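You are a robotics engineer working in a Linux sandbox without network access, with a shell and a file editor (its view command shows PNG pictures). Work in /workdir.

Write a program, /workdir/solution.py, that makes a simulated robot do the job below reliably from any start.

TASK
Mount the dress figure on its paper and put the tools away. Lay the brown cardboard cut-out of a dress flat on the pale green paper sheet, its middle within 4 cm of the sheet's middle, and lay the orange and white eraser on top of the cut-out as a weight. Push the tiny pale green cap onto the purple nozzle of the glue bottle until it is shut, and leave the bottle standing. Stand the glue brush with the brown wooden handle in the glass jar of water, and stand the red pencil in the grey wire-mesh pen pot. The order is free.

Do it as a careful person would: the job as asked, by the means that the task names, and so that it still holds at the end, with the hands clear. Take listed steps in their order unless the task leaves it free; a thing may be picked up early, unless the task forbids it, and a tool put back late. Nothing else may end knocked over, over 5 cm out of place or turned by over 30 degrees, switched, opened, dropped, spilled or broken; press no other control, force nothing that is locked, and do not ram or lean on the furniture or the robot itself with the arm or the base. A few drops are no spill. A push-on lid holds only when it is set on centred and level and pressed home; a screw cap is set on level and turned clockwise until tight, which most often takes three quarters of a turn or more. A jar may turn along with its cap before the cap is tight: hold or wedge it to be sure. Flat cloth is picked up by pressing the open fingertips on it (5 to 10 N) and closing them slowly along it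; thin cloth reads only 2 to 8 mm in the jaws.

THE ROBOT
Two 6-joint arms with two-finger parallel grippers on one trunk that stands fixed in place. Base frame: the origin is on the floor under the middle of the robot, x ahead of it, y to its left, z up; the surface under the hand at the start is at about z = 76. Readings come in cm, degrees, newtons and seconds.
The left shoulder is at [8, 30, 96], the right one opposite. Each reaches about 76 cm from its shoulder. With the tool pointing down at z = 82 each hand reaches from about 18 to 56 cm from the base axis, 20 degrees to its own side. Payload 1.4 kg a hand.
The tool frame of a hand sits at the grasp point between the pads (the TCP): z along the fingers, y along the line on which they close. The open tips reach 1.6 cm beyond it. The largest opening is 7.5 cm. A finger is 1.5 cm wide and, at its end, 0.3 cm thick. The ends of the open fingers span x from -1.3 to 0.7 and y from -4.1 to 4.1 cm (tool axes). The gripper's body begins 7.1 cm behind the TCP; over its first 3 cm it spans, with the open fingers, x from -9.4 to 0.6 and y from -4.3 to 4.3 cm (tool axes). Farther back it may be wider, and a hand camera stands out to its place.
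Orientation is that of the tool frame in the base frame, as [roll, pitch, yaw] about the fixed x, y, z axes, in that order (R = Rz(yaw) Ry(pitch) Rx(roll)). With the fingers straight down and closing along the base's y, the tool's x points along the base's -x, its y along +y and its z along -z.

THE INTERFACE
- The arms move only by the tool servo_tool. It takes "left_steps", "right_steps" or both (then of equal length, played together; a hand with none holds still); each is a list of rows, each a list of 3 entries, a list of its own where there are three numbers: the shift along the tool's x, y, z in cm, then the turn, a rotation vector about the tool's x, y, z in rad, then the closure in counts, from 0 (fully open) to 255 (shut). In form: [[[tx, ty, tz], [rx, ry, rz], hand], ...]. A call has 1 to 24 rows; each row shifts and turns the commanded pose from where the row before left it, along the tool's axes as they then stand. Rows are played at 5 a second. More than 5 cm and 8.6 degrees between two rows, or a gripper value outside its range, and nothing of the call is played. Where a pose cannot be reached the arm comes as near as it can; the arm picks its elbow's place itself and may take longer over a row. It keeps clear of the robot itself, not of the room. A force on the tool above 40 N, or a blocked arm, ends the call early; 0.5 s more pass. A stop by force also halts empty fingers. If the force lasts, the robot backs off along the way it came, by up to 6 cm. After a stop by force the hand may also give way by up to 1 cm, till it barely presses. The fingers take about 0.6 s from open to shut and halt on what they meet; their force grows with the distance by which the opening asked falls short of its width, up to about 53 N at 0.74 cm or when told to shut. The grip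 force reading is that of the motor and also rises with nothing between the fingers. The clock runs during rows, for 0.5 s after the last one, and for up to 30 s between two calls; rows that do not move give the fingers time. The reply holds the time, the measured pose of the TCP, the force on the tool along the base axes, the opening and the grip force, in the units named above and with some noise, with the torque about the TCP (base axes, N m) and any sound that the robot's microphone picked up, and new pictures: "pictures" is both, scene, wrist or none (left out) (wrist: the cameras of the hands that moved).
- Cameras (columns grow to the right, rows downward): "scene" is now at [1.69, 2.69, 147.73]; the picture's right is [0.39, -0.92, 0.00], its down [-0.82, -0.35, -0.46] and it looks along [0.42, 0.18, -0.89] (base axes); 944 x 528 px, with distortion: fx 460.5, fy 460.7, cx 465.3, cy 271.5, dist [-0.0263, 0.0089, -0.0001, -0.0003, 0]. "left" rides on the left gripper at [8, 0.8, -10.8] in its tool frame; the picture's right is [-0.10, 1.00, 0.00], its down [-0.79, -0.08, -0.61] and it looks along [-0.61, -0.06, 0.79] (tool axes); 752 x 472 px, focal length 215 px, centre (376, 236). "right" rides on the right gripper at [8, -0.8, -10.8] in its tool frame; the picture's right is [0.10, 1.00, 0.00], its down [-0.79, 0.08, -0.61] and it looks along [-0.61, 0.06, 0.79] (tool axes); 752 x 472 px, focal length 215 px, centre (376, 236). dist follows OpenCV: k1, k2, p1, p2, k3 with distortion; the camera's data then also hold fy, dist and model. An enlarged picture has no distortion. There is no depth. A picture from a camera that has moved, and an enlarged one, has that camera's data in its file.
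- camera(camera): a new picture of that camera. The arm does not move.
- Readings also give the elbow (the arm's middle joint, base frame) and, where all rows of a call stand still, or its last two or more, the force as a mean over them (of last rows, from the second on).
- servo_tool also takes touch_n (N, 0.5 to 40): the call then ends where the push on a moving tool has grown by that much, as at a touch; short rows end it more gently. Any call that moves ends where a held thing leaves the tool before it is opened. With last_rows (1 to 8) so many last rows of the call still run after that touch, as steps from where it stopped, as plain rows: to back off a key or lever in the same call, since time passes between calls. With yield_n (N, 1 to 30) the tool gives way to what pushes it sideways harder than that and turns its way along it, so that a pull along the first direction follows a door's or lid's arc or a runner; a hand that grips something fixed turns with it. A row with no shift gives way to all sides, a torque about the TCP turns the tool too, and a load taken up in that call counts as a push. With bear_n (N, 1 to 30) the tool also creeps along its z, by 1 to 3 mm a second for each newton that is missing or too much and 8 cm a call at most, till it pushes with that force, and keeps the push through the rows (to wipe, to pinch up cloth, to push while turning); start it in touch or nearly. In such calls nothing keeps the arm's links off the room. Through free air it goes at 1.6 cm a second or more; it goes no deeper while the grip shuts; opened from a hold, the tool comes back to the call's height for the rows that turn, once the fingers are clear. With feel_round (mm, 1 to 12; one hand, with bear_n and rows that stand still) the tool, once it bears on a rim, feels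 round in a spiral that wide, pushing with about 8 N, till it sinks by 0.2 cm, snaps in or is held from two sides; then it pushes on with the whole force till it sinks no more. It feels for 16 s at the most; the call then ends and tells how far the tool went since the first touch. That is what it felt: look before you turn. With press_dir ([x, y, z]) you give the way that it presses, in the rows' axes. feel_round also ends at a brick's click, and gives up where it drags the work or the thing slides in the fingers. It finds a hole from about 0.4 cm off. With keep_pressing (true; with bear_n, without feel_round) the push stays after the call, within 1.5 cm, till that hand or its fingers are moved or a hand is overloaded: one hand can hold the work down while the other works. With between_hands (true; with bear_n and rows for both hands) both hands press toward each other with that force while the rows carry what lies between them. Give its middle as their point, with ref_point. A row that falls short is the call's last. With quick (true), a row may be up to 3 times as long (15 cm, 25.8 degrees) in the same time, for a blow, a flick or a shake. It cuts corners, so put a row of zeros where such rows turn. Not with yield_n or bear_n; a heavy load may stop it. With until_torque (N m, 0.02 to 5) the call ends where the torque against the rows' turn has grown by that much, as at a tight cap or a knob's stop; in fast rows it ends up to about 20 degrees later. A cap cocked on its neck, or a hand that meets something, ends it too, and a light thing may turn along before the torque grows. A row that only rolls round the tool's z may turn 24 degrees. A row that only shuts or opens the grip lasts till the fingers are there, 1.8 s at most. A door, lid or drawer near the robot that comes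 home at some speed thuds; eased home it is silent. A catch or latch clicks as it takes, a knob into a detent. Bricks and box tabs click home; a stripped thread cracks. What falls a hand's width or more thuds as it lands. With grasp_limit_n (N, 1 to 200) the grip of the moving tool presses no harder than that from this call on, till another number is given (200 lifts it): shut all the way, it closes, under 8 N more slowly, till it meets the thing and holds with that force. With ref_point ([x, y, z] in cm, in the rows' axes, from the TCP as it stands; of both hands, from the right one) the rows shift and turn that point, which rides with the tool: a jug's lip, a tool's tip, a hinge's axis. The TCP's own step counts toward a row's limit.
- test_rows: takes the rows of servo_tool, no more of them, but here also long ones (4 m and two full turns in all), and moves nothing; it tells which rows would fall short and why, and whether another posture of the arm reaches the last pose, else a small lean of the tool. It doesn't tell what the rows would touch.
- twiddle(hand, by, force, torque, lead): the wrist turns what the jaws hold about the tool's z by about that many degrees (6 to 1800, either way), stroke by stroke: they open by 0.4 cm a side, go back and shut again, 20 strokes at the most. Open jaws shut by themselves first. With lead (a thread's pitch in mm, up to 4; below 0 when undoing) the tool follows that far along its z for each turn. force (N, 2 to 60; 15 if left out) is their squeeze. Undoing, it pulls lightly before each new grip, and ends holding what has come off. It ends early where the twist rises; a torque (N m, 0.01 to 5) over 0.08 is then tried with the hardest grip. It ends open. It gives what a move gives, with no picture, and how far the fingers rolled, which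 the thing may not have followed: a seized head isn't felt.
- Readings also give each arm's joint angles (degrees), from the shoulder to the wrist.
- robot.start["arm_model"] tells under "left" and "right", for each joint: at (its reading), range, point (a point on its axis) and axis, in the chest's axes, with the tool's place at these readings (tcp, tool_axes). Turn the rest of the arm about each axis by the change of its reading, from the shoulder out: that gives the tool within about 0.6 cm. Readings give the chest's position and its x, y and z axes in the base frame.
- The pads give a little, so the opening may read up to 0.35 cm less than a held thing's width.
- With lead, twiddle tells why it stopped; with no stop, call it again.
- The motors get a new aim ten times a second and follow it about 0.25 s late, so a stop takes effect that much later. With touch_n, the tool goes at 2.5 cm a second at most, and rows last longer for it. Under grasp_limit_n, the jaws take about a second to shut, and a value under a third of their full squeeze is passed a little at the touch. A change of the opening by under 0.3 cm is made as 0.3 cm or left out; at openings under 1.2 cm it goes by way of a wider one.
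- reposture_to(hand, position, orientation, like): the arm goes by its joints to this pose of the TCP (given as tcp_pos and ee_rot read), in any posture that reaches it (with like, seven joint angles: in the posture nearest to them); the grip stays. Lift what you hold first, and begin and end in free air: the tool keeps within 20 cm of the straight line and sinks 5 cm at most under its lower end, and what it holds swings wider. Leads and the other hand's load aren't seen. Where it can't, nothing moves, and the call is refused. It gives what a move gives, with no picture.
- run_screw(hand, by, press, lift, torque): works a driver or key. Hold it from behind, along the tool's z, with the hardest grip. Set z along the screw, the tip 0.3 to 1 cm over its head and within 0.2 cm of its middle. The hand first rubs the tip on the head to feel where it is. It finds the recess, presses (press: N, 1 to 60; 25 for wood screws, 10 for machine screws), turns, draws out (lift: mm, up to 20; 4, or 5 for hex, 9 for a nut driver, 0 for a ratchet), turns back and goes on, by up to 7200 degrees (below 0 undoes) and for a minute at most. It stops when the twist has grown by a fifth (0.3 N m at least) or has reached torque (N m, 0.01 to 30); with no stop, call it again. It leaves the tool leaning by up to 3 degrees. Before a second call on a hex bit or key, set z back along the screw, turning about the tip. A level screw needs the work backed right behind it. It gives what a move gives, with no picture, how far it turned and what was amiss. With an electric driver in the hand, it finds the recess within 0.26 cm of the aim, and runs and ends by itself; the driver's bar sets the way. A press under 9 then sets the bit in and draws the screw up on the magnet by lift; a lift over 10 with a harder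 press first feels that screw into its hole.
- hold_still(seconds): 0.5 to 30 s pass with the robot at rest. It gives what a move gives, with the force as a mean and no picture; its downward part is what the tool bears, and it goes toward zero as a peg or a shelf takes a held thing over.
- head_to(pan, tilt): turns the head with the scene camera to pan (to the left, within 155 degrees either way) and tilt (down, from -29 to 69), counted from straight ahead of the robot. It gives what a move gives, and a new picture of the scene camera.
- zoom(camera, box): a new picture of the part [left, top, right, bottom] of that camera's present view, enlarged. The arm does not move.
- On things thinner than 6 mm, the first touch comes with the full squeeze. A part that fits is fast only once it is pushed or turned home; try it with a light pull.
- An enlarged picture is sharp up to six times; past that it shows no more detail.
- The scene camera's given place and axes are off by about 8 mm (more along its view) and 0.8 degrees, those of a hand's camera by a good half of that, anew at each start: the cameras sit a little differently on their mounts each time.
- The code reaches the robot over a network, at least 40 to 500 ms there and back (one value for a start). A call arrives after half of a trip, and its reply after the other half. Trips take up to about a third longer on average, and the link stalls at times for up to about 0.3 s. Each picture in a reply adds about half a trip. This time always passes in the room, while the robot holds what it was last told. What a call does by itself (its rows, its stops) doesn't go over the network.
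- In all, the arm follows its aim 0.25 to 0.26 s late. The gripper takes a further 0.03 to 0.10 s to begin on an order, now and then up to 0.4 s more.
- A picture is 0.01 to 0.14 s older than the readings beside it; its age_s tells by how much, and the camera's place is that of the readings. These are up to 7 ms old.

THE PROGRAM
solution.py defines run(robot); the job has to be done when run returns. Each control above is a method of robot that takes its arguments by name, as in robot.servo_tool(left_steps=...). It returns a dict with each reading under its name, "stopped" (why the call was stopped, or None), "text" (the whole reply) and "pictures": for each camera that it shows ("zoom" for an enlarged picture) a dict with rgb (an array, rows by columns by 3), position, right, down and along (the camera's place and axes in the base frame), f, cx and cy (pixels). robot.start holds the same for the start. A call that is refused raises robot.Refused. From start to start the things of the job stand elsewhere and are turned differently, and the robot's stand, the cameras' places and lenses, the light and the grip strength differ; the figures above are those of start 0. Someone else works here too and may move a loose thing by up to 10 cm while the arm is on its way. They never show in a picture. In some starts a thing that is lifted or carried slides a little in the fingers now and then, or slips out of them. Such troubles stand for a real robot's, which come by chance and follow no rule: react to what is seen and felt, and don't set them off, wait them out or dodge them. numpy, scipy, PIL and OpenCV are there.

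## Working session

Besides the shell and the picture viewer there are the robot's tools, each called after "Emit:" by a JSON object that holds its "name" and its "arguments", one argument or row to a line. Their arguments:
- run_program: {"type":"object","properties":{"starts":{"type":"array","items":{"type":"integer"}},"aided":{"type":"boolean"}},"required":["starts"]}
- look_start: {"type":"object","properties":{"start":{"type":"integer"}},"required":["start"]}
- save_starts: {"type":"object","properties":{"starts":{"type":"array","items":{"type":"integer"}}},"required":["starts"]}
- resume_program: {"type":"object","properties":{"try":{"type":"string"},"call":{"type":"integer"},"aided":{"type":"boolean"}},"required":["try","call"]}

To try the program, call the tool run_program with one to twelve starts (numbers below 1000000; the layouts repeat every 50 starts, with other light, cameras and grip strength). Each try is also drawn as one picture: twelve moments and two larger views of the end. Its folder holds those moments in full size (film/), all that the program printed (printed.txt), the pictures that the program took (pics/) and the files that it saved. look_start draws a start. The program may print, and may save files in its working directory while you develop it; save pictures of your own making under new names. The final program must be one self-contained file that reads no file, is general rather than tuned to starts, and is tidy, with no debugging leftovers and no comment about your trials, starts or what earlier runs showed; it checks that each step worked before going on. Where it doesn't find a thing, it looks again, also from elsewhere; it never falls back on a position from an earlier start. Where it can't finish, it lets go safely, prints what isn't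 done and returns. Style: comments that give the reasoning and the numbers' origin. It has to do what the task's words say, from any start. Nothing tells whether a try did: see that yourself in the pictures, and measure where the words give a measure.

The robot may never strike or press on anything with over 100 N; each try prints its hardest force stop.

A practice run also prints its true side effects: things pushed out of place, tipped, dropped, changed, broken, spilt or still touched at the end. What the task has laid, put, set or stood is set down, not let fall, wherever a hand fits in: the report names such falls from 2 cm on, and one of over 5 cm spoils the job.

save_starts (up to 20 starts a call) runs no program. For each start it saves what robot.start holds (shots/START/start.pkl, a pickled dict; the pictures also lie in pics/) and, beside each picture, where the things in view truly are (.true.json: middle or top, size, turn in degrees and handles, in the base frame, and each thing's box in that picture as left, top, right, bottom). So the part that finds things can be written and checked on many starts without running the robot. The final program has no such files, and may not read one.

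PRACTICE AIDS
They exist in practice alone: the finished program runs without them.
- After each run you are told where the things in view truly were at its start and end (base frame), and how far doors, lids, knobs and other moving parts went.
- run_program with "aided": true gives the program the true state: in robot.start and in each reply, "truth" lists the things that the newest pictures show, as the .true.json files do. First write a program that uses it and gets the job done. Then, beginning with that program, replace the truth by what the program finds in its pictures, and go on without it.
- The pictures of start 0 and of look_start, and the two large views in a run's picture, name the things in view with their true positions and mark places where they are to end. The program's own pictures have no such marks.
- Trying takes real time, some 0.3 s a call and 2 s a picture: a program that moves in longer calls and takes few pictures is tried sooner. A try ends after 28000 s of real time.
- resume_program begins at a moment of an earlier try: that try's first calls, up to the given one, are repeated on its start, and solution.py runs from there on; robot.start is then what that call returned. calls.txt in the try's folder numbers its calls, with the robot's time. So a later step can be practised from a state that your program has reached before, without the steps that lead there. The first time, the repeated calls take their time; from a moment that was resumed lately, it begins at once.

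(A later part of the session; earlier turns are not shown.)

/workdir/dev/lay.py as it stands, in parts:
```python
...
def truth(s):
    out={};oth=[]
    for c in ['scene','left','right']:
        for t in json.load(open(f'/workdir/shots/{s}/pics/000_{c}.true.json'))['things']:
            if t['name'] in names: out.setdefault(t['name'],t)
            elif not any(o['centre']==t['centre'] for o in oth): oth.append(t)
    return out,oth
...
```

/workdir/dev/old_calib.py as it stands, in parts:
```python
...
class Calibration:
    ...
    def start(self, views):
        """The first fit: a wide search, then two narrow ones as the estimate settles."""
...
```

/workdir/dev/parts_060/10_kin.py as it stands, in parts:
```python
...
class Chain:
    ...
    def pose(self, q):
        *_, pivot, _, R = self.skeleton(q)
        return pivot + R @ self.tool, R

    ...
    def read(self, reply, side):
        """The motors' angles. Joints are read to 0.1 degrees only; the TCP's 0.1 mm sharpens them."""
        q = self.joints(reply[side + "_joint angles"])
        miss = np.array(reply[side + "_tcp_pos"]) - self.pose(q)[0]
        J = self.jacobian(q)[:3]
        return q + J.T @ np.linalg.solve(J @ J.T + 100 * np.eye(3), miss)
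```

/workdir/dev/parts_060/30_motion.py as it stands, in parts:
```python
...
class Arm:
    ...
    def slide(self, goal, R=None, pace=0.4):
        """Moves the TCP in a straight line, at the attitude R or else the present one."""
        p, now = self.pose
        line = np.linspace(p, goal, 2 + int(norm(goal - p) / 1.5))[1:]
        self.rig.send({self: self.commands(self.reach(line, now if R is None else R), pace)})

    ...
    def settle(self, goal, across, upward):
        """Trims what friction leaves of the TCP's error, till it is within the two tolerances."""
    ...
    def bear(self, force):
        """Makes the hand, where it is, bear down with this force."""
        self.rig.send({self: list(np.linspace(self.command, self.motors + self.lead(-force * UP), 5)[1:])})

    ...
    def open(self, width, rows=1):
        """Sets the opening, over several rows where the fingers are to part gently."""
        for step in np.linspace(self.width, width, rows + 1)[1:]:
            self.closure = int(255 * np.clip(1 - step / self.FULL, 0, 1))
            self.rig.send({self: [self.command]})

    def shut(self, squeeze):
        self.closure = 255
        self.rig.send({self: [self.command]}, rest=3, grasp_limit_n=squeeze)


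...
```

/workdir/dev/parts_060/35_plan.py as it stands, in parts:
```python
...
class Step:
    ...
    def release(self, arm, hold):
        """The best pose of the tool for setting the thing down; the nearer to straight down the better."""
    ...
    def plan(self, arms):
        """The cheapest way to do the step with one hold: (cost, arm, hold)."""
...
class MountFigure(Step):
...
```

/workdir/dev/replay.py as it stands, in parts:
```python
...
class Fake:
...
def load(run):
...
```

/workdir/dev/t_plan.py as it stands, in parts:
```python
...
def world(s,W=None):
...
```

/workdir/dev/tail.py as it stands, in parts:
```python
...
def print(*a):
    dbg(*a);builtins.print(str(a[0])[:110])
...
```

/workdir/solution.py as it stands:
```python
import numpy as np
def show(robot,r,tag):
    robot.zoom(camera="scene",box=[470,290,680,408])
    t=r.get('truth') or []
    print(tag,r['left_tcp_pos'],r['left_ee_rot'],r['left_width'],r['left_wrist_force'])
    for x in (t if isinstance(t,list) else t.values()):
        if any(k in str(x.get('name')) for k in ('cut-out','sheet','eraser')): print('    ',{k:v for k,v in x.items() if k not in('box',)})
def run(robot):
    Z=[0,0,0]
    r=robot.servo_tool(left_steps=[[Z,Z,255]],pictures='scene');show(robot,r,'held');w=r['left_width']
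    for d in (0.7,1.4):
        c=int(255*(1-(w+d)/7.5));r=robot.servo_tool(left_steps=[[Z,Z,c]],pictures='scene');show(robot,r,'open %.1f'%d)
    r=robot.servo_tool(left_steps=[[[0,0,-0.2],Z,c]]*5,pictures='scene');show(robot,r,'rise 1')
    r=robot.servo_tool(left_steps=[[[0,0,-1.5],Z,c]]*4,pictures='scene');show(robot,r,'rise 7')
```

View /workdir/dev/m551.png

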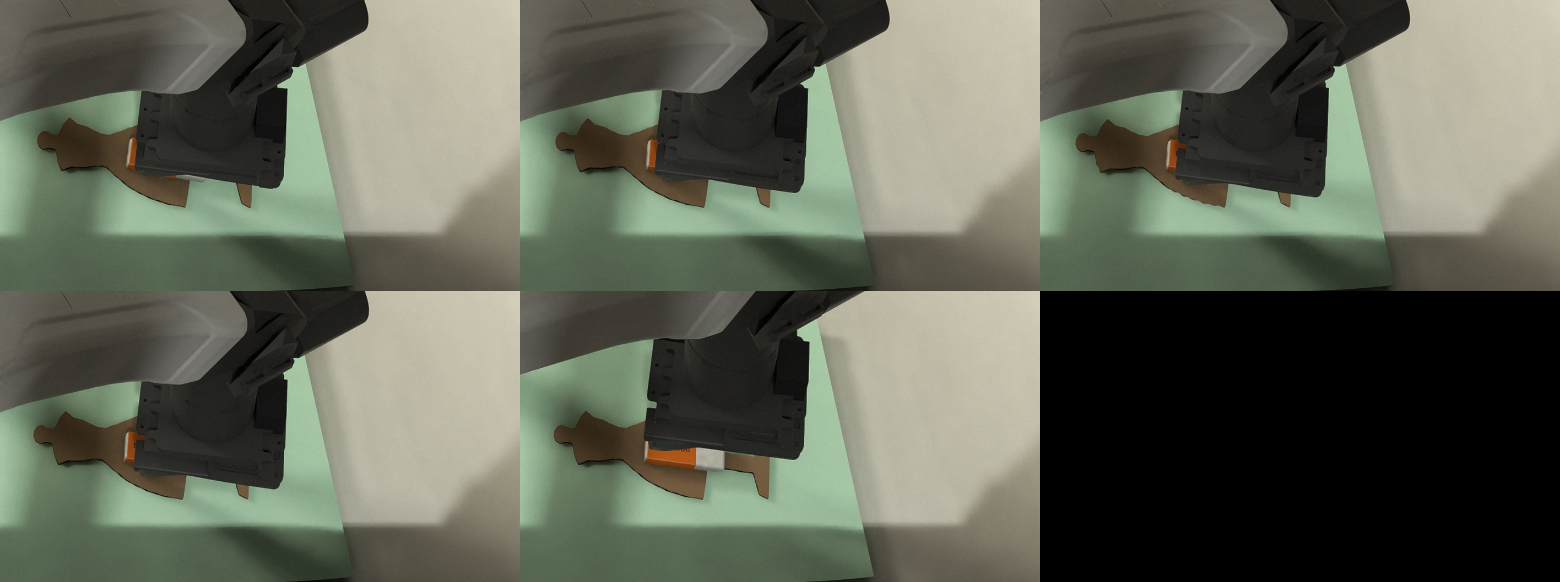

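```bash
cd /workdir; head -30 dev/x_hook.py | cut -c1-220; sed -n '/^class Chain/,/def solve/p' dev/parts/10_kin.py; grep -n "eraser\|cut-out" dev/parts/25_see.py; ls shots | head -3; ls shots/1
```

```text
_init=Job.__init__
def _i(s,r):
    r.start["pictures"]={c:r.camera(camera=c)["pictures"][c] for c in("left","right","scene")};_init(s,r);[a.anchor() for a in s.rig.arms];s.things[4].laid=True;s.steps=s.steps[:2]
Job.__init__=_i
_wrap(LayFlat,'leave',lambda r,s,arm,tool:print('left',_true('eraser')) or builtins.print(_true('eraser'),tool.R[:,2],tool.p))
_wrap(Job,'pick',lambda r,s,st,arm,h:builtins.print('picked',_true('eraser'),arm.width,arm.pose[0]))
class Chain:
    """Closed-form kinematics of one arm, with the sizes of robot.start["arm_model"].

    The joints are counted alike for both arms: azimuth, shoulder, elbow, wrist pitch,
    wrist swing (0 is straight) and roll. Within the joints' ranges a pose has one solution.
    """

    USED = [0, 1, 3, 4, 5, 6]           # the readings hold a seventh joint that is fixed

    def __init__(self, start, side):
        model = start["arm_model"][side]
        mirror = 1.0 if side == "left" else -1.0
        self.sign = np.array([-mirror, 1, 1, 1, -mirror, -mirror])
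        limits = self.joints(np.transpose(model["range"]))
        self.low, self.high = limits.min(0), limits.max(0)
        at = self.joints(model["at"])
        base, shoulder, elbow, wrist, swing, _ = (np.array(model["point"])[self.USED]
                                                  + start["chest position"])
        self.base = np.array([base[0], base[1], shoulder[2]])
        self.lead = norm(shoulder - self.base)
        self.upper, self.fore = norm(elbow - shoulder), norm(wrist - elbow)
        self.bend = np.arccos((wrist - elbow)[2] / self.fore) - at[1] - at[2]
        link = apply(turn(2, at[0]) @ turn(1, at[1:4].sum()), UP)
        self.link = (swing - wrist) @ link
        tcp = np.array(model["tcp"]) + start["chest position"]
        self.tool = np.array(model["tool_axes"]) @ (tcp - wrist - self.link * link) * [1, 0, 1]

    def joints(self, readings):
        return rad(np.asarray(readings, float)[..., self.USED] - [0, 0, 0, 0, 90, 0]) * self.sign

    def skeleton(self, q):
        """Shoulder, elbow, wrist and the hand's pivot; the axes of the wrist link and the tool."""
        q = np.asarray(q, float)
        plane = turn(2, q[..., 0])
        shoulder = self.base + self.lead * plane[..., 0]
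        elbow = shoulder + self.upper * (plane @ turn(1, q[..., 1]))[..., 2]
        wrist = elbow + self.fore * (plane @ turn(1, q[..., 1] + q[..., 2] + self.bend))[..., 2]
        link = plane @ turn(1, q[..., 1:4].sum(-1))
        pivot = wrist + self.link * link[..., 2]
        return shoulder, elbow, wrist, pivot, link, link @ turn(0, q[..., 4]) @ turn(2, q[..., 5])

    def pose(self, q):
        *_, pivot, _, R = self.skeleton(q)
        return pivot + R @ self.tool, R

    def solve(self, p, R):
155:    "cut-out": Shape([slab("brown", DRESS, 0.2, 0.3, 56)], [], 0.55, 2 * np.pi, True, core=0.3, step=0.6),
157:    "eraser": Shape(sleeve("orange", 1.9, 1.1, 0.6), [(-4.2, 4.2, 1.0)], 0.5, np.pi, True,
0
1
10
pics
start.pkl
```

```bash
cd /workdir; cat > dev/pop_hook.py <<'E'

import cv2
def run(robot):
    robot.start["pictures"]={c:robot.camera(camera=c)["pictures"][c] for c in("left","right","scene")}
    rig=Rig(robot);arm=rig.arms[0];arm.closure=255
    p0,R=arm.pose;log=open('pop.txt','w')
    def T(n): return next(x for x in rig.reply['truth'] if n in x['name'])
    def look(tag):
        r=robot.camera(camera='scene');im=r['pictures']['scene']['rgb'].astype(float)[320:390,475:650]
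        L=np.log(im+3);b=(L[...,0]-L[...,2]>0.35)&(L[...,0]-L[...,2]<1.0)&(L.mean(-1)>3.7)
        t={x['name']:x for x in r['truth']};s=t['green paper sheet']
        log.write(f"{tag} torso {b[:,:45].sum()} rest {b[:,45:].sum()} sheet {s['centre']} {s['top_z']} card {t['cardboard dress cut-out']['centre']} er {t['eraser']['centre']}\n");log.flush()
        return b[:,:45].sum()
    def leave():
        arm.open(arm.width+1.4,2);arm.slide(arm.pose[0]+0.6*UP,R,0.05);arm.slide(arm.pose[0]+3.4*UP,R)
    arm.slide(p0+0.4*UP,R,0.1);leave();first=look('first')
    for kind,h in SERIES:
        g=p0+(0.35 if kind=='drop' else -0.02)*UP
        arm.slide(g+0.8*UP,R,0.3);arm.slide(g,R,0.1);arm.settle(g,0.2,0.1);z=arm.pose[0][2]
        arm.shut(15);arm.slide(g+1.5*UP,R,0.3)
        if kind=='drop':
            arm.slide(g+h*UP,R,0.1);arm.settle(g+h*UP,0.5,0.1)
        else:
            arm.slide(g+0.3*UP,R,0.1);arm.slide(g-0.1*UP,R,0.1);arm.bear(h)
        rel=arm.pose[0][2]-z;leave()
        if look(f'{kind} {h} grip {z-p0[2]:.2f} rel {rel:.2f}')<0.6*first: break
E
cat dev/parts/{10,20,25,28,30}*.py dev/pop_hook.py > solution.py; echo "SERIES=[('drop',h) for h in (.2,.3,.4,.5,.6)*3]+[('press',f) for f in (1,2,3,4,5)*3]" >> solution.py
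```

```text
(no output)
```

Emit:
{"name": "resume_program", "arguments": {
  "try": "061_start551",
  "call": 135,
  "aided": true
}}

```text
start 551: the program ran to its end; ended at 914 s after 495 calls; force stops 0; side effects: none; picture: runs/063_start551/film.png
truly, at the start (base frame, cm): cardboard dress cut-out middle [45.0, -15.0, 76.2], turned 0.0 degrees; green paper sheet middle [29.0, -12.0, 76.2], its own corners [[18.1, 2.6, 76.1], [18.9, -27.0, 77.0], [39.9, -26.3, 77.4], [39.1, 3.1, 76.1]], 100% lying open; eraser middle [46.7, -1.3, 76.6], turned -86.0 degrees; glue bottle middle [38.4, 6.5, 82.4], turned 68.0 degrees; glue brush middle [37.9, 39.9, 76.6], turned 162.0 degrees; brush water jar middle [55.1, -0.4, 80.4], turned 126.0 degrees; pencil middle [29.0, 30.3, 76.4], turned 18.0 degrees; pen pot middle [52.6, 16.6, 80.9], turned -63.0 degrees; masking tape roll middle [60.0, 35.0, 76.9], turned -90.0 degrees; glue bottle cap middle [33.0, 10.0, 77.1], turned -90.0 degrees; rolled paper rose middle [52.0, -53.5, 76.6], turned -90.0 degrees; rolled paper rose middle [58.5, -52.5, 76.6], turned -90.0 degrees; cardboard base middle [29.9, 59.8, 76.5], turned 0.0 degrees; rolled paper rose middle [56.5, -57.5, 76.6], turned -90.0 degrees; photo frame middle [72.6, 26.6, 76.5], turned -90.0 degrees; lake photo middle [51.5, 61.5, 76.1], its own corners [[46.3, 64.1, 76.0], [47.1, 57.7, 76.0], [56.7, 58.9, 76.0], [55.9, 65.3, 76.0]], 100% lying open
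truly, at the end (base frame, cm): cardboard dress cut-out middle [29.6, -7.4, 76.4], turned -11.0 degrees; green paper sheet middle [27.0, -12.0, 76.2], its own corners [[17.4, 3.4, 76.4], [15.5, -26.0, 77.0], [36.5, -27.3, 77.4], [38.3, 2.1, 76.2]], 100% lying open; eraser middle [35.0, -12.4, 76.6], turned -152.0 degrees; glue brush middle [37.9, 39.9, 76.6], turned 162.0 degrees; brush water jar middle [55.1, -0.4, 80.4], turned 126.0 degrees; pencil middle [29.0, 30.3, 76.4], turned 18.0 degrees; pen pot middle [52.6, 16.6, 80.9], turned -63.0 degrees
```

```bash
cd /workdir; cat runs/063*/pop.txt
```

```text
first torso 465 rest 370 sheet [29.1, -12.2, 76.1] 77.4 card [29.0, -12.6, 76.2] er [28.5, -14.2, 76.9]
drop 0.2 grip 0.39 rel -0.02 torso 487 rest 332 sheet [29.0, -12.1, 76.1] 77.4 card [28.8, -12.4, 76.2] er [28.5, -14.0, 77.0]
drop 0.3 grip 0.10 rel 0.19 torso 499 rest 368 sheet [29.0, -12.0, 76.1] 77.4 card [28.5, -12.2, 76.2] er [28.4, -14.0, 76.9]
drop 0.4 grip 0.13 rel 0.38 torso 553 rest 373 sheet [29.0, -11.9, 76.1] 77.4 card [28.4, -12.0, 76.2] er [28.5, -14.1, 76.9]
drop 0.5 grip 0.00 rel 0.55 torso 588 rest 485 sheet [29.0, -11.8, 76.1] 77.4 card [27.9, -11.8, 76.2] er [28.4, -13.9, 76.9]
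drop 0.6 grip 0.12 rel 0.52 torso 618 rest 474 sheet [28.9, -11.7, 76.1] 77.4 card [27.7, -11.6, 76.2] er [28.5, -13.6, 76.9]
drop 0.2 grip 0.16 rel 0.15 torso 664 rest 669 sheet [28.8, -11.5, 76.1] 77.4 card [26.4, -11.3, 76.2] er [28.7, -13.0, 76.9]
drop 0.3 grip 0.12 rel 0.34 torso 691 rest 692 sheet [28.7, -11.6, 76.1] 77.4 card [26.3, -11.2, 76.2] er [28.9, -12.8, 76.9]
drop 0.4 grip 0.06 rel 0.37 torso 489 rest 440 sheet [28.7, -11.5, 76.3] 77.4 card [26.5, -10.8, 76.3] er [28.7, -12.4, 77.0]
drop 0.5 grip -0.02 rel 0.43 torso 532 rest 437 sheet [28.6, -11.5, 76.3] 77.4 card [26.6, -10.5, 76.3] er [28.9, -12.3, 77.0]
drop 0.6 grip 0.02 rel 0.39 torso 531 rest 359 sheet [28.6, -11.5, 76.3] 77.4 card [26.9, -10.3, 76.3] er [29.2, -12.2, 77.0]
drop 0.2 grip 0.04 rel 0.08 torso 568 rest 399 sheet [28.5, -11.4, 76.3] 77.4 card [26.6, -10.0, 76.3] er [28.9, -12.1, 77.0]
drop 0.3 grip 0.01 rel 0.22 torso 600 rest 373 sheet [28.4, -11.3, 76.3] 77.4 card [26.5, -9.9, 76.3] er [29.0, -12.1, 77.0]
drop 0.4 grip 0.01 rel 0.20 torso 613 rest 315 sheet [28.5, -11.1, 76.3] 77.4 card [26.6, -9.8, 76.2] er [28.8, -11.9, 77.0]
drop 0.5 grip 0.01 rel 0.39 torso 606 rest 320 sheet [28.5, -11.0, 76.3] 77.4 card [26.4, -9.4, 76.3] er [28.7, -11.6, 77.0]
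drop 0.6 grip 0.01 rel 0.42 torso 663 rest 267 sheet [28.3, -10.6, 76.3] 77.4 card [26.3, -8.7, 76.2] er [28.7, -11.1, 77.0]
press 1 grip -0.05 rel -0.02 torso 546 rest 198 sheet [28.5, -10.7, 76.4] 77.4 card [26.8, -8.8, 76.2] er [28.7, -11.2, 76.9]
press 2 grip -0.09 rel -0.00 torso 569 rest 182 sheet [28.4, -10.6, 76.4] 77.3 card [26.8, -8.7, 76.2] er [28.6, -11.1, 77.0]
press 3 grip -0.05 rel -0.02 torso 551 rest 203 sheet [28.4, -10.6, 76.5] 77.5 card [27.0, -8.9, 76.2] er [28.8, -11.1, 77.0]
press 4 grip -0.08 rel -0.06 torso 530 rest 135 sheet [28.2, -10.3, 76.4] 77.4 card [27.2, -8.8, 76.2] er [28.8, -11.0, 76.9]
press 5 grip -0.08 rel -0.03 torso 499 rest 157 sheet [28.2, -10.2, 76.5] 77.5 card [27.6, -8.7, 76.2] er [28.7, -11.2, 77.0]
press 1 grip -0.07 rel -0.01 torso 636 rest 162 sheet [28.1, -10.1, 76.5] 78.1 card [27.8, -8.8, 76.2] er [28.9, -11.4, 77.0]
press 2 grip -0.03 rel -0.08 torso 718 rest 165 sheet [27.9, -10.0, 76.3] 77.6 card [27.9, -8.9, 76.3] er [28.8, -11.4, 77.0]
press 3 grip -0.08 rel -0.06 torso 896 rest 44 sheet [28.1, -11.1, 76.2] 77.4 card [27.3, -7.2, 76.2] er [28.9, -11.1, 77.0]
press 4 grip -0.24 rel -0.12 torso 926 rest 58 sheet [27.5, -11.0, 76.2] 77.4 card [27.0, -7.2, 76.3] er [29.2, -10.5, 77.0]
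press 5 grip -0.23 rel -0.17 torso 994 rest 61 sheet [26.4, -10.4, 76.2] 77.4 card [30.2, -7.1, 76.3] er [33.3, -10.4, 76.9]
press 1 grip -0.25 rel -0.09 torso 1034 rest 56 sheet [26.4, -10.7, 76.2] 77.5 card [30.1, -6.8, 76.3] er [34.4, -11.5, 76.6]
press 2 grip -0.29 rel -0.05 torso 1063 rest 103 sheet [26.0, -11.1, 76.2] 77.5 card [29.6, -7.1, 76.3] er [34.2, -11.8, 76.6]
press 3 grip -0.26 rel -0.09 torso 1047 rest 45 sheet [26.2, -11.4, 76.2] 77.5 card [30.1, -7.1, 76.3] er [34.5, -12.1, 76.6]
press 4 grip -0.28 rel -0.09 torso 1054 rest 88 sheet [26.7, -11.6, 76.2] 77.5 card [29.6, -7.0, 76.4] er [34.7, -12.1, 76.6]
press 5 grip -0.28 rel -0.12 torso 1059 rest 87 sheet [27.0, -12.0, 76.2] 77.4 card [29.6, -7.4, 76.4] er [35.0, -12.4, 76.6]
```

```bash
cd /workdir; cp dev/final_060.py solution.py; cat dev/replay.py | head -40; cat dev/rec.py; grep -n -i "eraser" runs/037_start480/debug.txt | head -20 | cut -c1-220
```

```text
import glob,pickle,json,time,sys
for f in sorted(glob.glob('/workdir/dev/parts/*.py')): exec(compile(open(f).read(),f,'exec'))
np.set_printoptions(suppress=True,precision=2,linewidth=200)
class Fake:
    def __init__(s,start): s.start=start
def load(run):
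    log=pickle.load(open(f'/workdir/runs/{run}/log.pkl','rb'))
    rig=Rig(Fake(log[0][2]));hand=[];zooms=[];tiles=[];scene=None
    for n,k,r in log[1:]:
        if 'left_tcp_pos' in r: rig.note(r)
        P=r.get('pictures',{})
        for a in rig.arms:
            if a.side in P: hand.append(rig.view(P[a.side],a))
            if n=='zoom' and k['camera']==a.side: zooms.append(rig.view(P["zoom"],a))
        if 'scene' in P: scene=rig.view(P['scene']);given=camera_pose(P['scene'])
        if n=='zoom' and k['camera']=='scene': tiles.append(rig.view(P['zoom']))
    rig.calibration.set_reference(scene,given)
    return rig,scene,hand,zooms,tiles
import pickle
class Rec:
    def __init__(s,r): s.r=r;s.start=r.start;s.log=[];s.Refused=r.Refused;s.f=open('log.pkl','wb');s.f.write(b']');s.add('start',{},r.start)
    def add(s,n,k,o):
        s.f.write(pickle.dumps((n,k,o),3)[:-1]+b'a.');s.f.flush();s.f.seek(-1,1);s.log.append((n,k,{'truth':o.get('truth',[])}))
    def __getattr__(s,n):
        def f(**k):
            o=getattr(s.r,n)(**k);s.add(n,k,o);return o
        return f
6:21    spot eraser 11 True 0.95/0.78 [ 61.8  -14.68  76.6 ] ([63.4, -14.5, 76.6], 12.0, 0)
19:40  plan WeighDown eraser 1.6 right
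20:45    spot eraser hand True 0.98/0.89 [ 62.07 -14.63  76.6 ] ([63.4, -14.5, 76.6], 12.0, 0)
21:45   measure eraser True
22:50 lifted eraser r tilt29 w2.13 bel [ 61.83 -14.56  80.47] true ([62.9, -14.7, 80.4], -5.0, 2) tgt (array([ 33.85, -11.98,  76.  ]), ([34.2, -12.1, 76.3], -60.0, 1))
25:52 over eraser r tilt30 w2.13 bel [ 32.87 -12.45  80.87] true ([34.1, -13.1, 80.9], -35.0, 1) tgt (array([ 33.85, -11.94,  76.  ]), ([34.2, -12.1, 76.3], -60.0, 1))
28:61    spot eraser 1 True 0.93/0.77 [ 33.22 -12.37  76.6 ] ([34.3, -12.8, 77.0], -33.0, 0)
```

```bash
cd /workdir; cat > dev/t_rel.py <<'E'
import glob,pickle,numpy as np
out=[]
for run in sorted(glob.glob('/workdir/runs/03[567]_*/log.pkl')):
    log=pickle.load(open(run,'rb'));truth={};last=None;ev=[]
    for n,k,r in log:
        if 'left_tcp_pos' in r:
            for s in('left','right'):
                st=k.get(s+'_steps')
                if st and last and 2.0<last[s+'_width']<2.4 and last.get('c'+s)==255 and st[-1][2]<255 and 'eraser' in truth and truth['eraser']['centre'][2]>76.8:
                    e,c=truth['eraser'],truth['cardboard dress cut-out']
                    ev.append((e['foot_top_z'],c['foot_top_z'],e['tilt'],last[s+'_tcp_pos'][2],r[s+'_tcp_pos'][2],c['centre']))
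            new=dict(r)
            for s in('left','right'): new['c'+s]=k[s+'_steps'][-1][2] if k.get(s+'_steps') else (last or {}).get('c'+s)
            last=new
        for x in r.get('truth') or []: truth[x['name']]=x
    for e in ev:
        print(run.split('/')[3],'eraser',e[0],'tilt',e[2],'card',e[1],'dz on opening %.2f'%(e[4]-e[3]),'card moved',np.round(np.subtract(truth['cardboard dress cut-out']['centre'],e[5])[:2],1))
    del log
E
python3 dev/t_rel.py
```

```text
035_start450 eraser [76.6, 78.4] tilt 10 card [76.0, 76.5] dz on opening 0.00 card moved [0. 0.]
035_start453 eraser [76.9, 78.1] tilt 1 card [76.0, 76.5] dz on opening 0.00 card moved [0.3 0.9]
035_start460 eraser [77.0, 78.2] tilt 0 card [76.0, 76.5] dz on opening -0.01 card moved [0. 0.]
035_start461 eraser [76.6, 77.9] tilt 2 card [76.0, 76.5] dz on opening -0.34 card moved [0. 0.]
035_start462 eraser [76.8, 78.1] tilt 2 card [76.0, 76.5] dz on opening -0.04 card moved [0.2 0.6]
035_start463 eraser [76.7, 77.9] tilt 0 card [76.0, 76.5] dz on opening -0.10 card moved [0.3 0.3]
035_start464 eraser [76.3, 77.9] tilt 4 card [76.0, 76.5] dz on opening -0.07 card moved [0. 0.]
035_start465 eraser [76.5, 77.7] tilt 0 card [76.1, 76.5] dz on opening 0.01 card moved [0. 0.]
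035_start466 eraser [76.8, 78.0] tilt 1 card [76.0, 76.6] dz on opening 0.00 card moved [-0.1  0.1]
035_start467 eraser [76.5, 77.7] tilt 1 card [76.0, 76.5] dz on opening 0.08 card moved [0.1 0. ]
036_start468 eraser [76.3, 77.5] tilt 0 card [76.0, 76.4] dz on opening -0.49 card moved [-0.1 -0.1]
036_start469 eraser [76.4, 77.6] tilt 0 card [76.0, 76.5] dz on opening 0.01 card moved [0. 0.]
036_start470 eraser [76.4, 77.7] tilt 1 card [76.0, 76.5] dz on opening -0.07 card moved [ 0.  -0.1]
036_start471 eraser [76.3, 77.8] tilt 3 card [76.0, 76.4] dz on opening 0.00 card moved [-0.1  0.2]
036_start472 eraser [76.8, 78.0] tilt 1 card [76.0, 76.5] dz on opening 0.04 card moved [0.1 0. ]
036_start473 eraser [76.5, 77.8] tilt 2 card [76.0, 76.5] dz on opening -0.22 card moved [0. 0.]
036_start474 eraser [76.3, 77.7] tilt 2 card [76.0, 76.5] dz on opening -0.03 card moved [0.  0.4]
036_start475 eraser [76.3, 77.6] tilt 1 card [76.0, 76.4] dz on opening 0.00 card moved [-0.1  0. ]
036_start476 eraser [76.3, 77.7] tilt 5 card [76.0, 76.5] dz on opening -0.06 card moved [-0.1  0.1]
036_start477 eraser [76.5, 77.7] tilt 1 card [76.1, 76.5] dz on opening -0.09 card moved [0. 0.]
037_start478 eraser [76.7, 78.0] tilt 2 card [76.0, 76.5] dz on opening 0.03 card moved [0. 0.]
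037_start479 eraser [76.7, 78.1] tilt 2 card [76.1, 76.5] dz on opening -0.07 card moved [0.2 0. ]
037_start480 eraser [76.3, 77.6] tilt 1 card [76.0, 76.4] dz on opening -0.03 card moved [0.3 0.3]
037_start481 eraser [76.6, 77.8] tilt 1 card [76.0, 76.5] dz on opening -0.10 card moved [0. 0.]
037_start482 eraser [76.3, 77.7] tilt 4 card [76.0, 76.4] dz on opening -0.04 card moved [0. 0.]
037_start483 eraser [76.6, 77.8] tilt 1 card [76.0, 76.6] dz on opening -0.03 card moved [0.3 2. ]
037_start484 eraser [76.5, 77.7] tilt 1 card [76.0, 76.5] dz on opening -0.03 card moved [0. 0.]
037_start485 eraser [76.5, 77.7] tilt 1 card [76.0, 76.5] dz on opening 0.00 card moved [-0.2  0.1]
037_start486 eraser [76.6, 77.9] tilt 1 card [76.0, 76.6] dz on opening 0.10 card moved [0. 0.]
037_start487 eraser [76.4, 77.6] tilt 0 card [76.0, 76.5] dz on opening 0.04 card moved [0. 0.]
037_start492 eraser [76.4, 77.6] tilt 1 card [76.0, 76.4] dz on opening -0.02 card moved [-0.1  0. ]
```

```bash
cd /workdir; cat dev/t_plan.py | cut -c1-200; grep -n "def strain" -A14 dev/parts/28_body.py; grep -n "^DRESS" -A3 dev/parts/25_see.py; nproc
```

```text
exec(open('/workdir/dev/replay.py').read())
sys.path.insert(0,'/workdir/dev');from lay import truth
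NAME={'sheet':'green paper sheet','cut-out':'cardboard dress cut-out','eraser':'eraser','pencil':'pencil','brush':'glue brush','cap':'glue bottle cap','bottle':'glue bottle','jar':'brush water jar','p
def world(s,W=None):
    T=truth(s)[0];W=W or {n:Thing(n) for n in NAME}
    for n in NAME:
        t=T.get(NAME[n]);w=W[n]
        if t is None: continue
        y=rad(t.get('yaw',0)+(90 if n=='cut-out' else 0));c=np.array(t['centre'],float)
        if n=='sheet':
            C=np.array(t['corners']);c=C.mean(0);e=max([C[1]-C[0],C[2]-C[1]],key=norm);y=np.arctan2(e[1],e[0])
        w.p=np.r_[(c+heading(np.array(y))*{'eraser':-1.15,'pencil':.4}.get(n,0))[:2],76+w.shape.level];w.R=turn(2,y)@w.shape.rest
    return W
STAT=[]
if __name__=='__main__':
  for s in ([int(a) for a in sys.argv[1:]] or range(50)):
    job=Job(Fake(pickle.load(open(f'/workdir/shots/{s}/start.pkl','rb'))));W=world(s,{t.name:t for t in job.things});o=[];t0=time.time()
    def room():
        x,y=np.meshgrid(np.arange(0,100,.5),np.arange(-80,80,.5));P=np.stack([x,y,0*x+76],-1);bare=x>17
        for t in job.things:
            if t.p is None: continue
            L=np.abs((P-t.p)@(t.R@t.shape.rest.T));E=np.abs(np.vstack([e.points for e in t.shape.edges])@t.shape.rest.T).max(0)+1
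            bare&=~((L[...,0]<E[0])&(L[...,1]<E[1]))
        for q in truth(s)[1]: bare&=norm((P-q['centre'])[...,:2])>6
        d=np.float32(.5*ndimage.distance_transform_edt(bare));return lambda p:sample(d,2*(p[...,:2]+[0,80]))
    job.scout.room=room
    def drag(t,arm,holds):
        P=tool_at(t.pose,holds);tip=P.p+1.6*P.R[:,:,2];sh=(tip[-1]-tip[0])*[1,1,0];sh-=1.2*unit(sh);Q=arm.chain.solve(P.p,P.R)
        o.append(f'RAKE {t.name} b{norm((tip[0]-t.p)[:2]):.1f} {arm.side[0]} {sh[:2].round()} t{np.degrees(np.arccos(-P.R[0,2,2])):.0f}>{np.degrees(np.arccos(-P.R[-1,2,2])):.0f} e{np.degrees(Q[0,2]):.
    def pick(step,arm,hold): job.held=step,arm,hold
    def put(step):
        _,arm,hold=job.held;tool=step.release(arm,hold);c=step.plan([arm])[0];t=step.thing
        if c>3 or isinstance(step,SetAside) or len(sys.argv)>1: o.append(f"{type(step).__name__[:5]} {t.name} {arm.side[0]} {c:.1f} t{np.degrees(np.arccos(-tool_at(t.pose,hold).R[2,2])):.0f}>{np.degre
        if isinstance(step,StandIn):
            sp=job.carrying();Q=arm.chain.solve(tool.p+step.rise*UP,tool.R);ob=sp.obscurity(Q,hold)
            if ob>Scout.DIM:
                arm.travel=lambda sp_,q,*a:o.append(f'vis {t.name} {ob:.2f}>{sp.obscurity(q,hold):.2f} {np.degrees(q-Q).round()}');job.scout.make_way(sp,Q,lambda q:sp.obscurity(q,hold))
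        try:
            sp=job.carrying();g=tool_at(t.pose,hold);Q0=arm.chain.solve(g.p+np.outer([HOVER,1.5],UP),g.R);G=sp.gaps(Q0)[0];q0=Q0[int(G[0]<min(.8,G[1]-.3))];way=sp.route(q0,arm.chain.solve(tool.p+step.
            if t.shape.flat and step.target:
                P_,R_=arm.chain.pose(np.linspace(W_[:-1],W_[1:],30));C_=P_+apply(R_,hold.p);goal=tool.p+tool.R@hold.p;hz=(C_[...,2]-goal[2])[norm((C_-goal)[...,:2])<5].max();STAT.append((s,t.name,hz,G
            if G.min()<.9 or (len(sys.argv)>1 and t.shape.flat): o.append(f'at{(tool.p+tool.R@hold.p)[:2].round(1)} gap{G.min():.1f} low{L.min():.1f} via {arm.chain.pose(way)[0].round().tolist()}')
        except Trouble: o.append(f'NOWAY {t.name} {tool.p} {tool.R[:,2]} {(tool.R@hold.R)[:,0]} {sp.gaps(arm.chain.solve(tool.p+np.outer([0,4,8,11],[1,0,0])+step.rise*UP,tool.R))}')
        t.p,t.R=tool.p+tool.R@hold.p,tool.R@hold.R;t.laid=True
        if isinstance(step,CapBottle): t.fast=True;t.p=None
    job.rake,job.pick,job.put=drag,pick,put
    for st in job.steps:
        for k in range(4):
            if not st.ready() or st.done(): break
            try: job.work(st)
            except Trouble as e: o.append(f'NONE {st.thing.name}');break
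        if not st.done(): o.append('undone '+st.thing.name)
    if o: print(s,' | '.join(o),f'{time.time()-t0:.0f}s',flush=True)
  for n in('cut-out','eraser'):
    A=np.array([x[2:] for x in STAT if x[1]==n]);print(n,len(A),'high',np.mean(A[:,0]>5),'gap',np.sort(A[:,1])[:8],'low',np.sort(A[:,2])[:8])
103:    def strain(self, q):
104-        """A cost for each posture: it grows near limits and obstacles, and is infinite at them.
105-
106-        A tightly folded arm costs too, as it is too stiff to touch things lightly.
107-        """
108-        slack = self.slack(q)
109-        cost, usable = np.full(slack.shape, np.inf), slack > 2
110-        gap = self.gaps(q[usable])[0]
111-        tight = 3 * ramp(gap, 3, 0.5) ** 2 + 4 * ramp(gap, 0.5, 0)
112-        cost[usable] = np.where(gap > 0, 2 * ramp(slack[usable], 14, 2) ** 2 + tight, np.inf)
113-        return cost + 3 * np.nan_to_num(ramp(q[..., 2], rad(128), rad(155))) ** 2
114-
115-    def route(self, start, goal, margin=1.0):
116-        """Joint waypoints that keep clear, if they can by `margin`, and do their travel above the floor level.
117-
145:DRESS = [(-8.6, 2.4), (-8.2, 2.35), (-7.65, 0.65), (-3.95, 0.65), (-3.8, 3.35), (-1.5, 3.25), (0.3, 2.7),
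146-         (1.75, 1.95), (2.85, 1.3), (4.5, 1.65), (6.2, 2.2), (6.95, 0.6), (8.0, 0.75), (8.6, 0.3)]
147-SHEET = 14.75, 10.5                     # half its length and width
148-SEAT, TIP = 10.9, 12.8                  # the heights of the shut cap's rim and of the nozzle's tip
2
```

```bash
cd /workdir; cat > dev/t_lie.py <<'E'
__name__='x';exec(open('/workdir/dev/t_plan.py').read())
_pl=MountFigure.places
def pl(s):
    P=_pl(s);P.cost=P.cost+K*np.abs(P.R[:,:,0]@s.target.R[:,0])**PW;return P
MountFigure.places=pl
for s in range(int(sys.argv[1]),50,2):
    o=[]
    for K,PW in((0,2),(1.0,2),(2.0,2)):
        job=Job(Fake(pickle.load(open(f'/workdir/shots/{s}/start.pkl','rb'))));W=world(s,{t.name:t for t in job.things});st=job.mounting
        c,arm,hold=st.plan(job.rig.arms)
        if arm is None: o.append('none');continue
        tool=st.release(arm,hold);t=st.thing;t.p,t.R=tool.p+tool.R@hold.p,tool.R@hold.R;t.laid=True
        a=t.R[:,0]@st.target.R[:,0];Y=st.target.R[:,0]*np.sign(st.target.R[1,0])
        e=job.weighing.plan(job.rig.arms)[0]
        o.append(f"{arm.side[0]} {np.degrees(np.arcsin(t.R[:,0]@Y)):4.0f} c{c-K*abs(a)**PW:4.1f} e{e:4.1f}")
    print(f'{s:2d} x{W["sheet"].p[0]:.0f}',' | '.join(o),flush=True)
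E
(python3 dev/t_lie.py 0 > /tmp/l0 2>&1 & python3 dev/t_lie.py 1 > /tmp/l1 2>&1; wait); sort -n /tmp/l0 /tmp/l1
```

```text
 0 x34 r   18 c 0.2 e inf | r    8 c 0.2 e inf | r    8 c 0.2 e inf
 1 x29 r   -2 c 0.2 e 3.2 | r   -2 c 0.2 e 3.2 | r   -2 c 0.2 e 3.2
 2 x24 r   68 c 0.0 e 1.6 | r   52 c 0.3 e 1.2 | r   32 c 0.7 e 1.1
 3 x24 r  -48 c 0.6 e 1.5 | r  -48 c 0.6 e 1.5 | r  -28 c 1.0 e 1.2
 4 x24 r  -68 c 0.0 e 1.9 | r  -68 c-0.0 e 1.9 | r    2 c 1.2 e 1.9
 5 x29 r   -2 c 0.3 e 1.3 | r   -2 c 0.3 e 1.3 | r   -2 c 0.3 e 1.3
 6 x29 r   42 c 0.0 e 9.7 | r  -38 c 0.0 e 9.5 | r  -18 c 0.5 e 9.6
 7 x29 r   -2 c 0.0 e10.0 | r   -2 c 0.0 e10.0 | r   -2 c 0.0 e10.0
 8 x34 none | none | none
 9 x24 r   68 c 0.0 e 0.7 | r   68 c 0.0 e 0.7 | r   -2 c 1.4 e 1.1
10 x24 r  -68 c 0.2 e 0.5 | r   32 c 0.7 e 0.9 | r    2 c 1.2 e 0.9
11 x29 r   -2 c 0.0 e 2.1 | r   -2 c 0.0 e 2.1 | r   -2 c 0.0 e 2.1
12 x34 r   -2 c 0.0 e 1.4 | r   -2 c 0.0 e 1.4 | r   -2 c 0.0 e 1.4
13 x29 r  -62 c 0.2 e 1.3 | r   -2 c 0.5 e 1.6 | r   -2 c 0.5 e 1.6
14 x34 r   18 c 0.2 e 2.5 | r    8 c 0.2 e 2.4 | r    8 c 0.2 e 2.4
15 x29 r   -2 c 0.0 e 2.7 | r   -2 c 0.0 e 2.7 | r   -2 c 0.0 e 2.7
16 x24 r   68 c 0.0 e 0.1 | r  -38 c 0.3 e 0.1 | r  -28 c 0.6 e 0.1
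17 x24 r  -68 c 0.2 e 0.5 | r  -48 c 0.5 e 0.6 | r  -28 c 1.0 e 0.5
18 x29 r   -2 c 0.0 e 6.1 | r   -2 c 0.0 e 6.1 | r   -2 c 0.0 e 6.1
19 x39 r   -2 c 0.0 e inf | r   -2 c 0.0 e inf | r   -2 c 0.0 e inf
20 x29 r   -2 c 0.0 e 0.5 | r   -2 c 0.0 e 0.5 | r   -2 c 0.0 e 0.5
21 x29 r  -62 c 0.2 e 0.5 | r    2 c 0.2 e 0.8 | r    2 c 0.2 e 0.8
22 x29 r   -2 c 0.0 e 4.4 | r   -2 c 0.0 e 4.4 | r   -2 c 0.0 e 4.4
23 x29 r   -2 c 0.0 e 2.5 | r   -2 c 0.0 e 2.5 | r   -2 c 0.0 e 2.5
24 x29 r   -2 c 0.0 e 1.4 | r   -2 c 0.0 e 1.4 | r   -2 c 0.0 e 1.4
25 x34 r   82 c 0.5 e 0.4 | r    2 c 0.5 e 0.5 | r    2 c 0.5 e 0.5
26 x29 r   42 c 0.0 e 1.0 | r    2 c 0.2 e 1.0 | r    2 c 0.2 e 1.0
27 x16 r  -63 c 9.9 e 2.1 | r  -63 c 9.9 e 2.1 | r  -23 c10.9 e 2.4
28 x34 r   -2 c 0.0 e 4.6 | r   -2 c 0.0 e 4.6 | r   -2 c 0.0 e 4.6
29 x12 r   64 c23.3 e inf | r   64 c23.3 e inf | r   64 c23.3 e inf
30 x34 r   18 c 0.2 e 1.5 | r    8 c 0.2 e 1.4 | r    8 c 0.2 e 1.4
31 x29 r   -2 c 0.2 e 1.7 | r   -2 c 0.2 e 1.7 | r   -2 c 0.2 e 1.7
32 x29 r   -2 c 0.0 e 1.9 | r   -2 c 0.0 e 1.9 | r   -2 c 0.0 e 1.9
33 x34 r   78 c 1.0 e inf | r  -42 c 1.0 e inf | r   28 c 1.3 e inf
34 x34 r   18 c 0.2 e inf | r    8 c 0.2 e inf | r    8 c 0.2 e inf
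35 x29 r   -2 c 0.0 e 1.3 | r   -2 c 0.0 e 1.3 | r   -2 c 0.0 e 1.3
36 x24 r   68 c 0.0 e 1.1 | r   58 c 0.2 e 1.1 | r  -18 c 0.8 e 1.0
37 x29 r   38 c 0.0 e 1.6 | r   28 c 0.0 e 1.5 | r   28 c 0.0 e 1.5
38 x34 r   18 c 0.2 e inf | r    8 c 0.2 e inf | r    8 c 0.2 e inf
39 x29 r   -2 c 0.0 e 0.0 | r   -2 c 0.0 e 0.0 | r   -2 c 0.0 e 0.0
40 x29 r   42 c 0.0 e 2.4 | r  -38 c 0.0 e 2.4 | r   -2 c 0.4 e 2.7
41 x24 r  -68 c 0.2 e 0.0 | r  -68 c 0.2 e 0.0 | r  -28 c 1.0 e 0.1
42 x34 r   38 c 0.7 e inf | r   38 c 0.7 e inf | r   38 c 0.7 e inf
43 x29 r  -62 c 0.2 e 2.9 | r   -2 c 0.5 e 2.9 | r   -2 c 0.5 e 2.9
44 x29 r   62 c 0.0 e 2.5 | r  -32 c 0.0 e 2.5 | r    2 c 0.2 e 2.5
45 x24 r   62 c 0.2 e 1.4 | r   52 c 0.3 e 1.4 | r   32 c 0.7 e 1.6
46 x29 r   42 c 0.0 e 1.2 | r    2 c 0.2 e 1.4 | r    2 c 0.2 e 1.4
47 x29 r   -2 c 0.0 e 0.6 | r   -2 c 0.0 e 0.6 | r   -2 c 0.0 e 0.6
48 x29 r   -2 c 0.0 e 4.6 | r   -2 c 0.0 e 4.6 | r   -2 c 0.0 e 4.6
49 x29 r   42 c 0.0 e 3.1 | r  -38 c 0.0 e 3.6 | r  -18 c 0.5 e 3.7
```

```bash
cd /workdir; python3 - <<'E'
import cv2,numpy as np,glob
f=sorted(glob.glob('/workdir/runs/052_start521/pics/*_scene.png'))[1:9]
t=[]
for x in f:
    c=cv2.resize(cv2.imread(x)[270:440,450:660],(320,259),interpolation=cv2.INTER_CUBIC);cv2.putText(c,x[-13:-10],(5,22),0,0.8,(0,0,255),2);t.append(c)
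cv2.imwrite('/workdir/dev/m551.png',np.vstack([np.hstack(t[:4]),np.hstack(t[4:])]))
E
```

```text
(no output)
```

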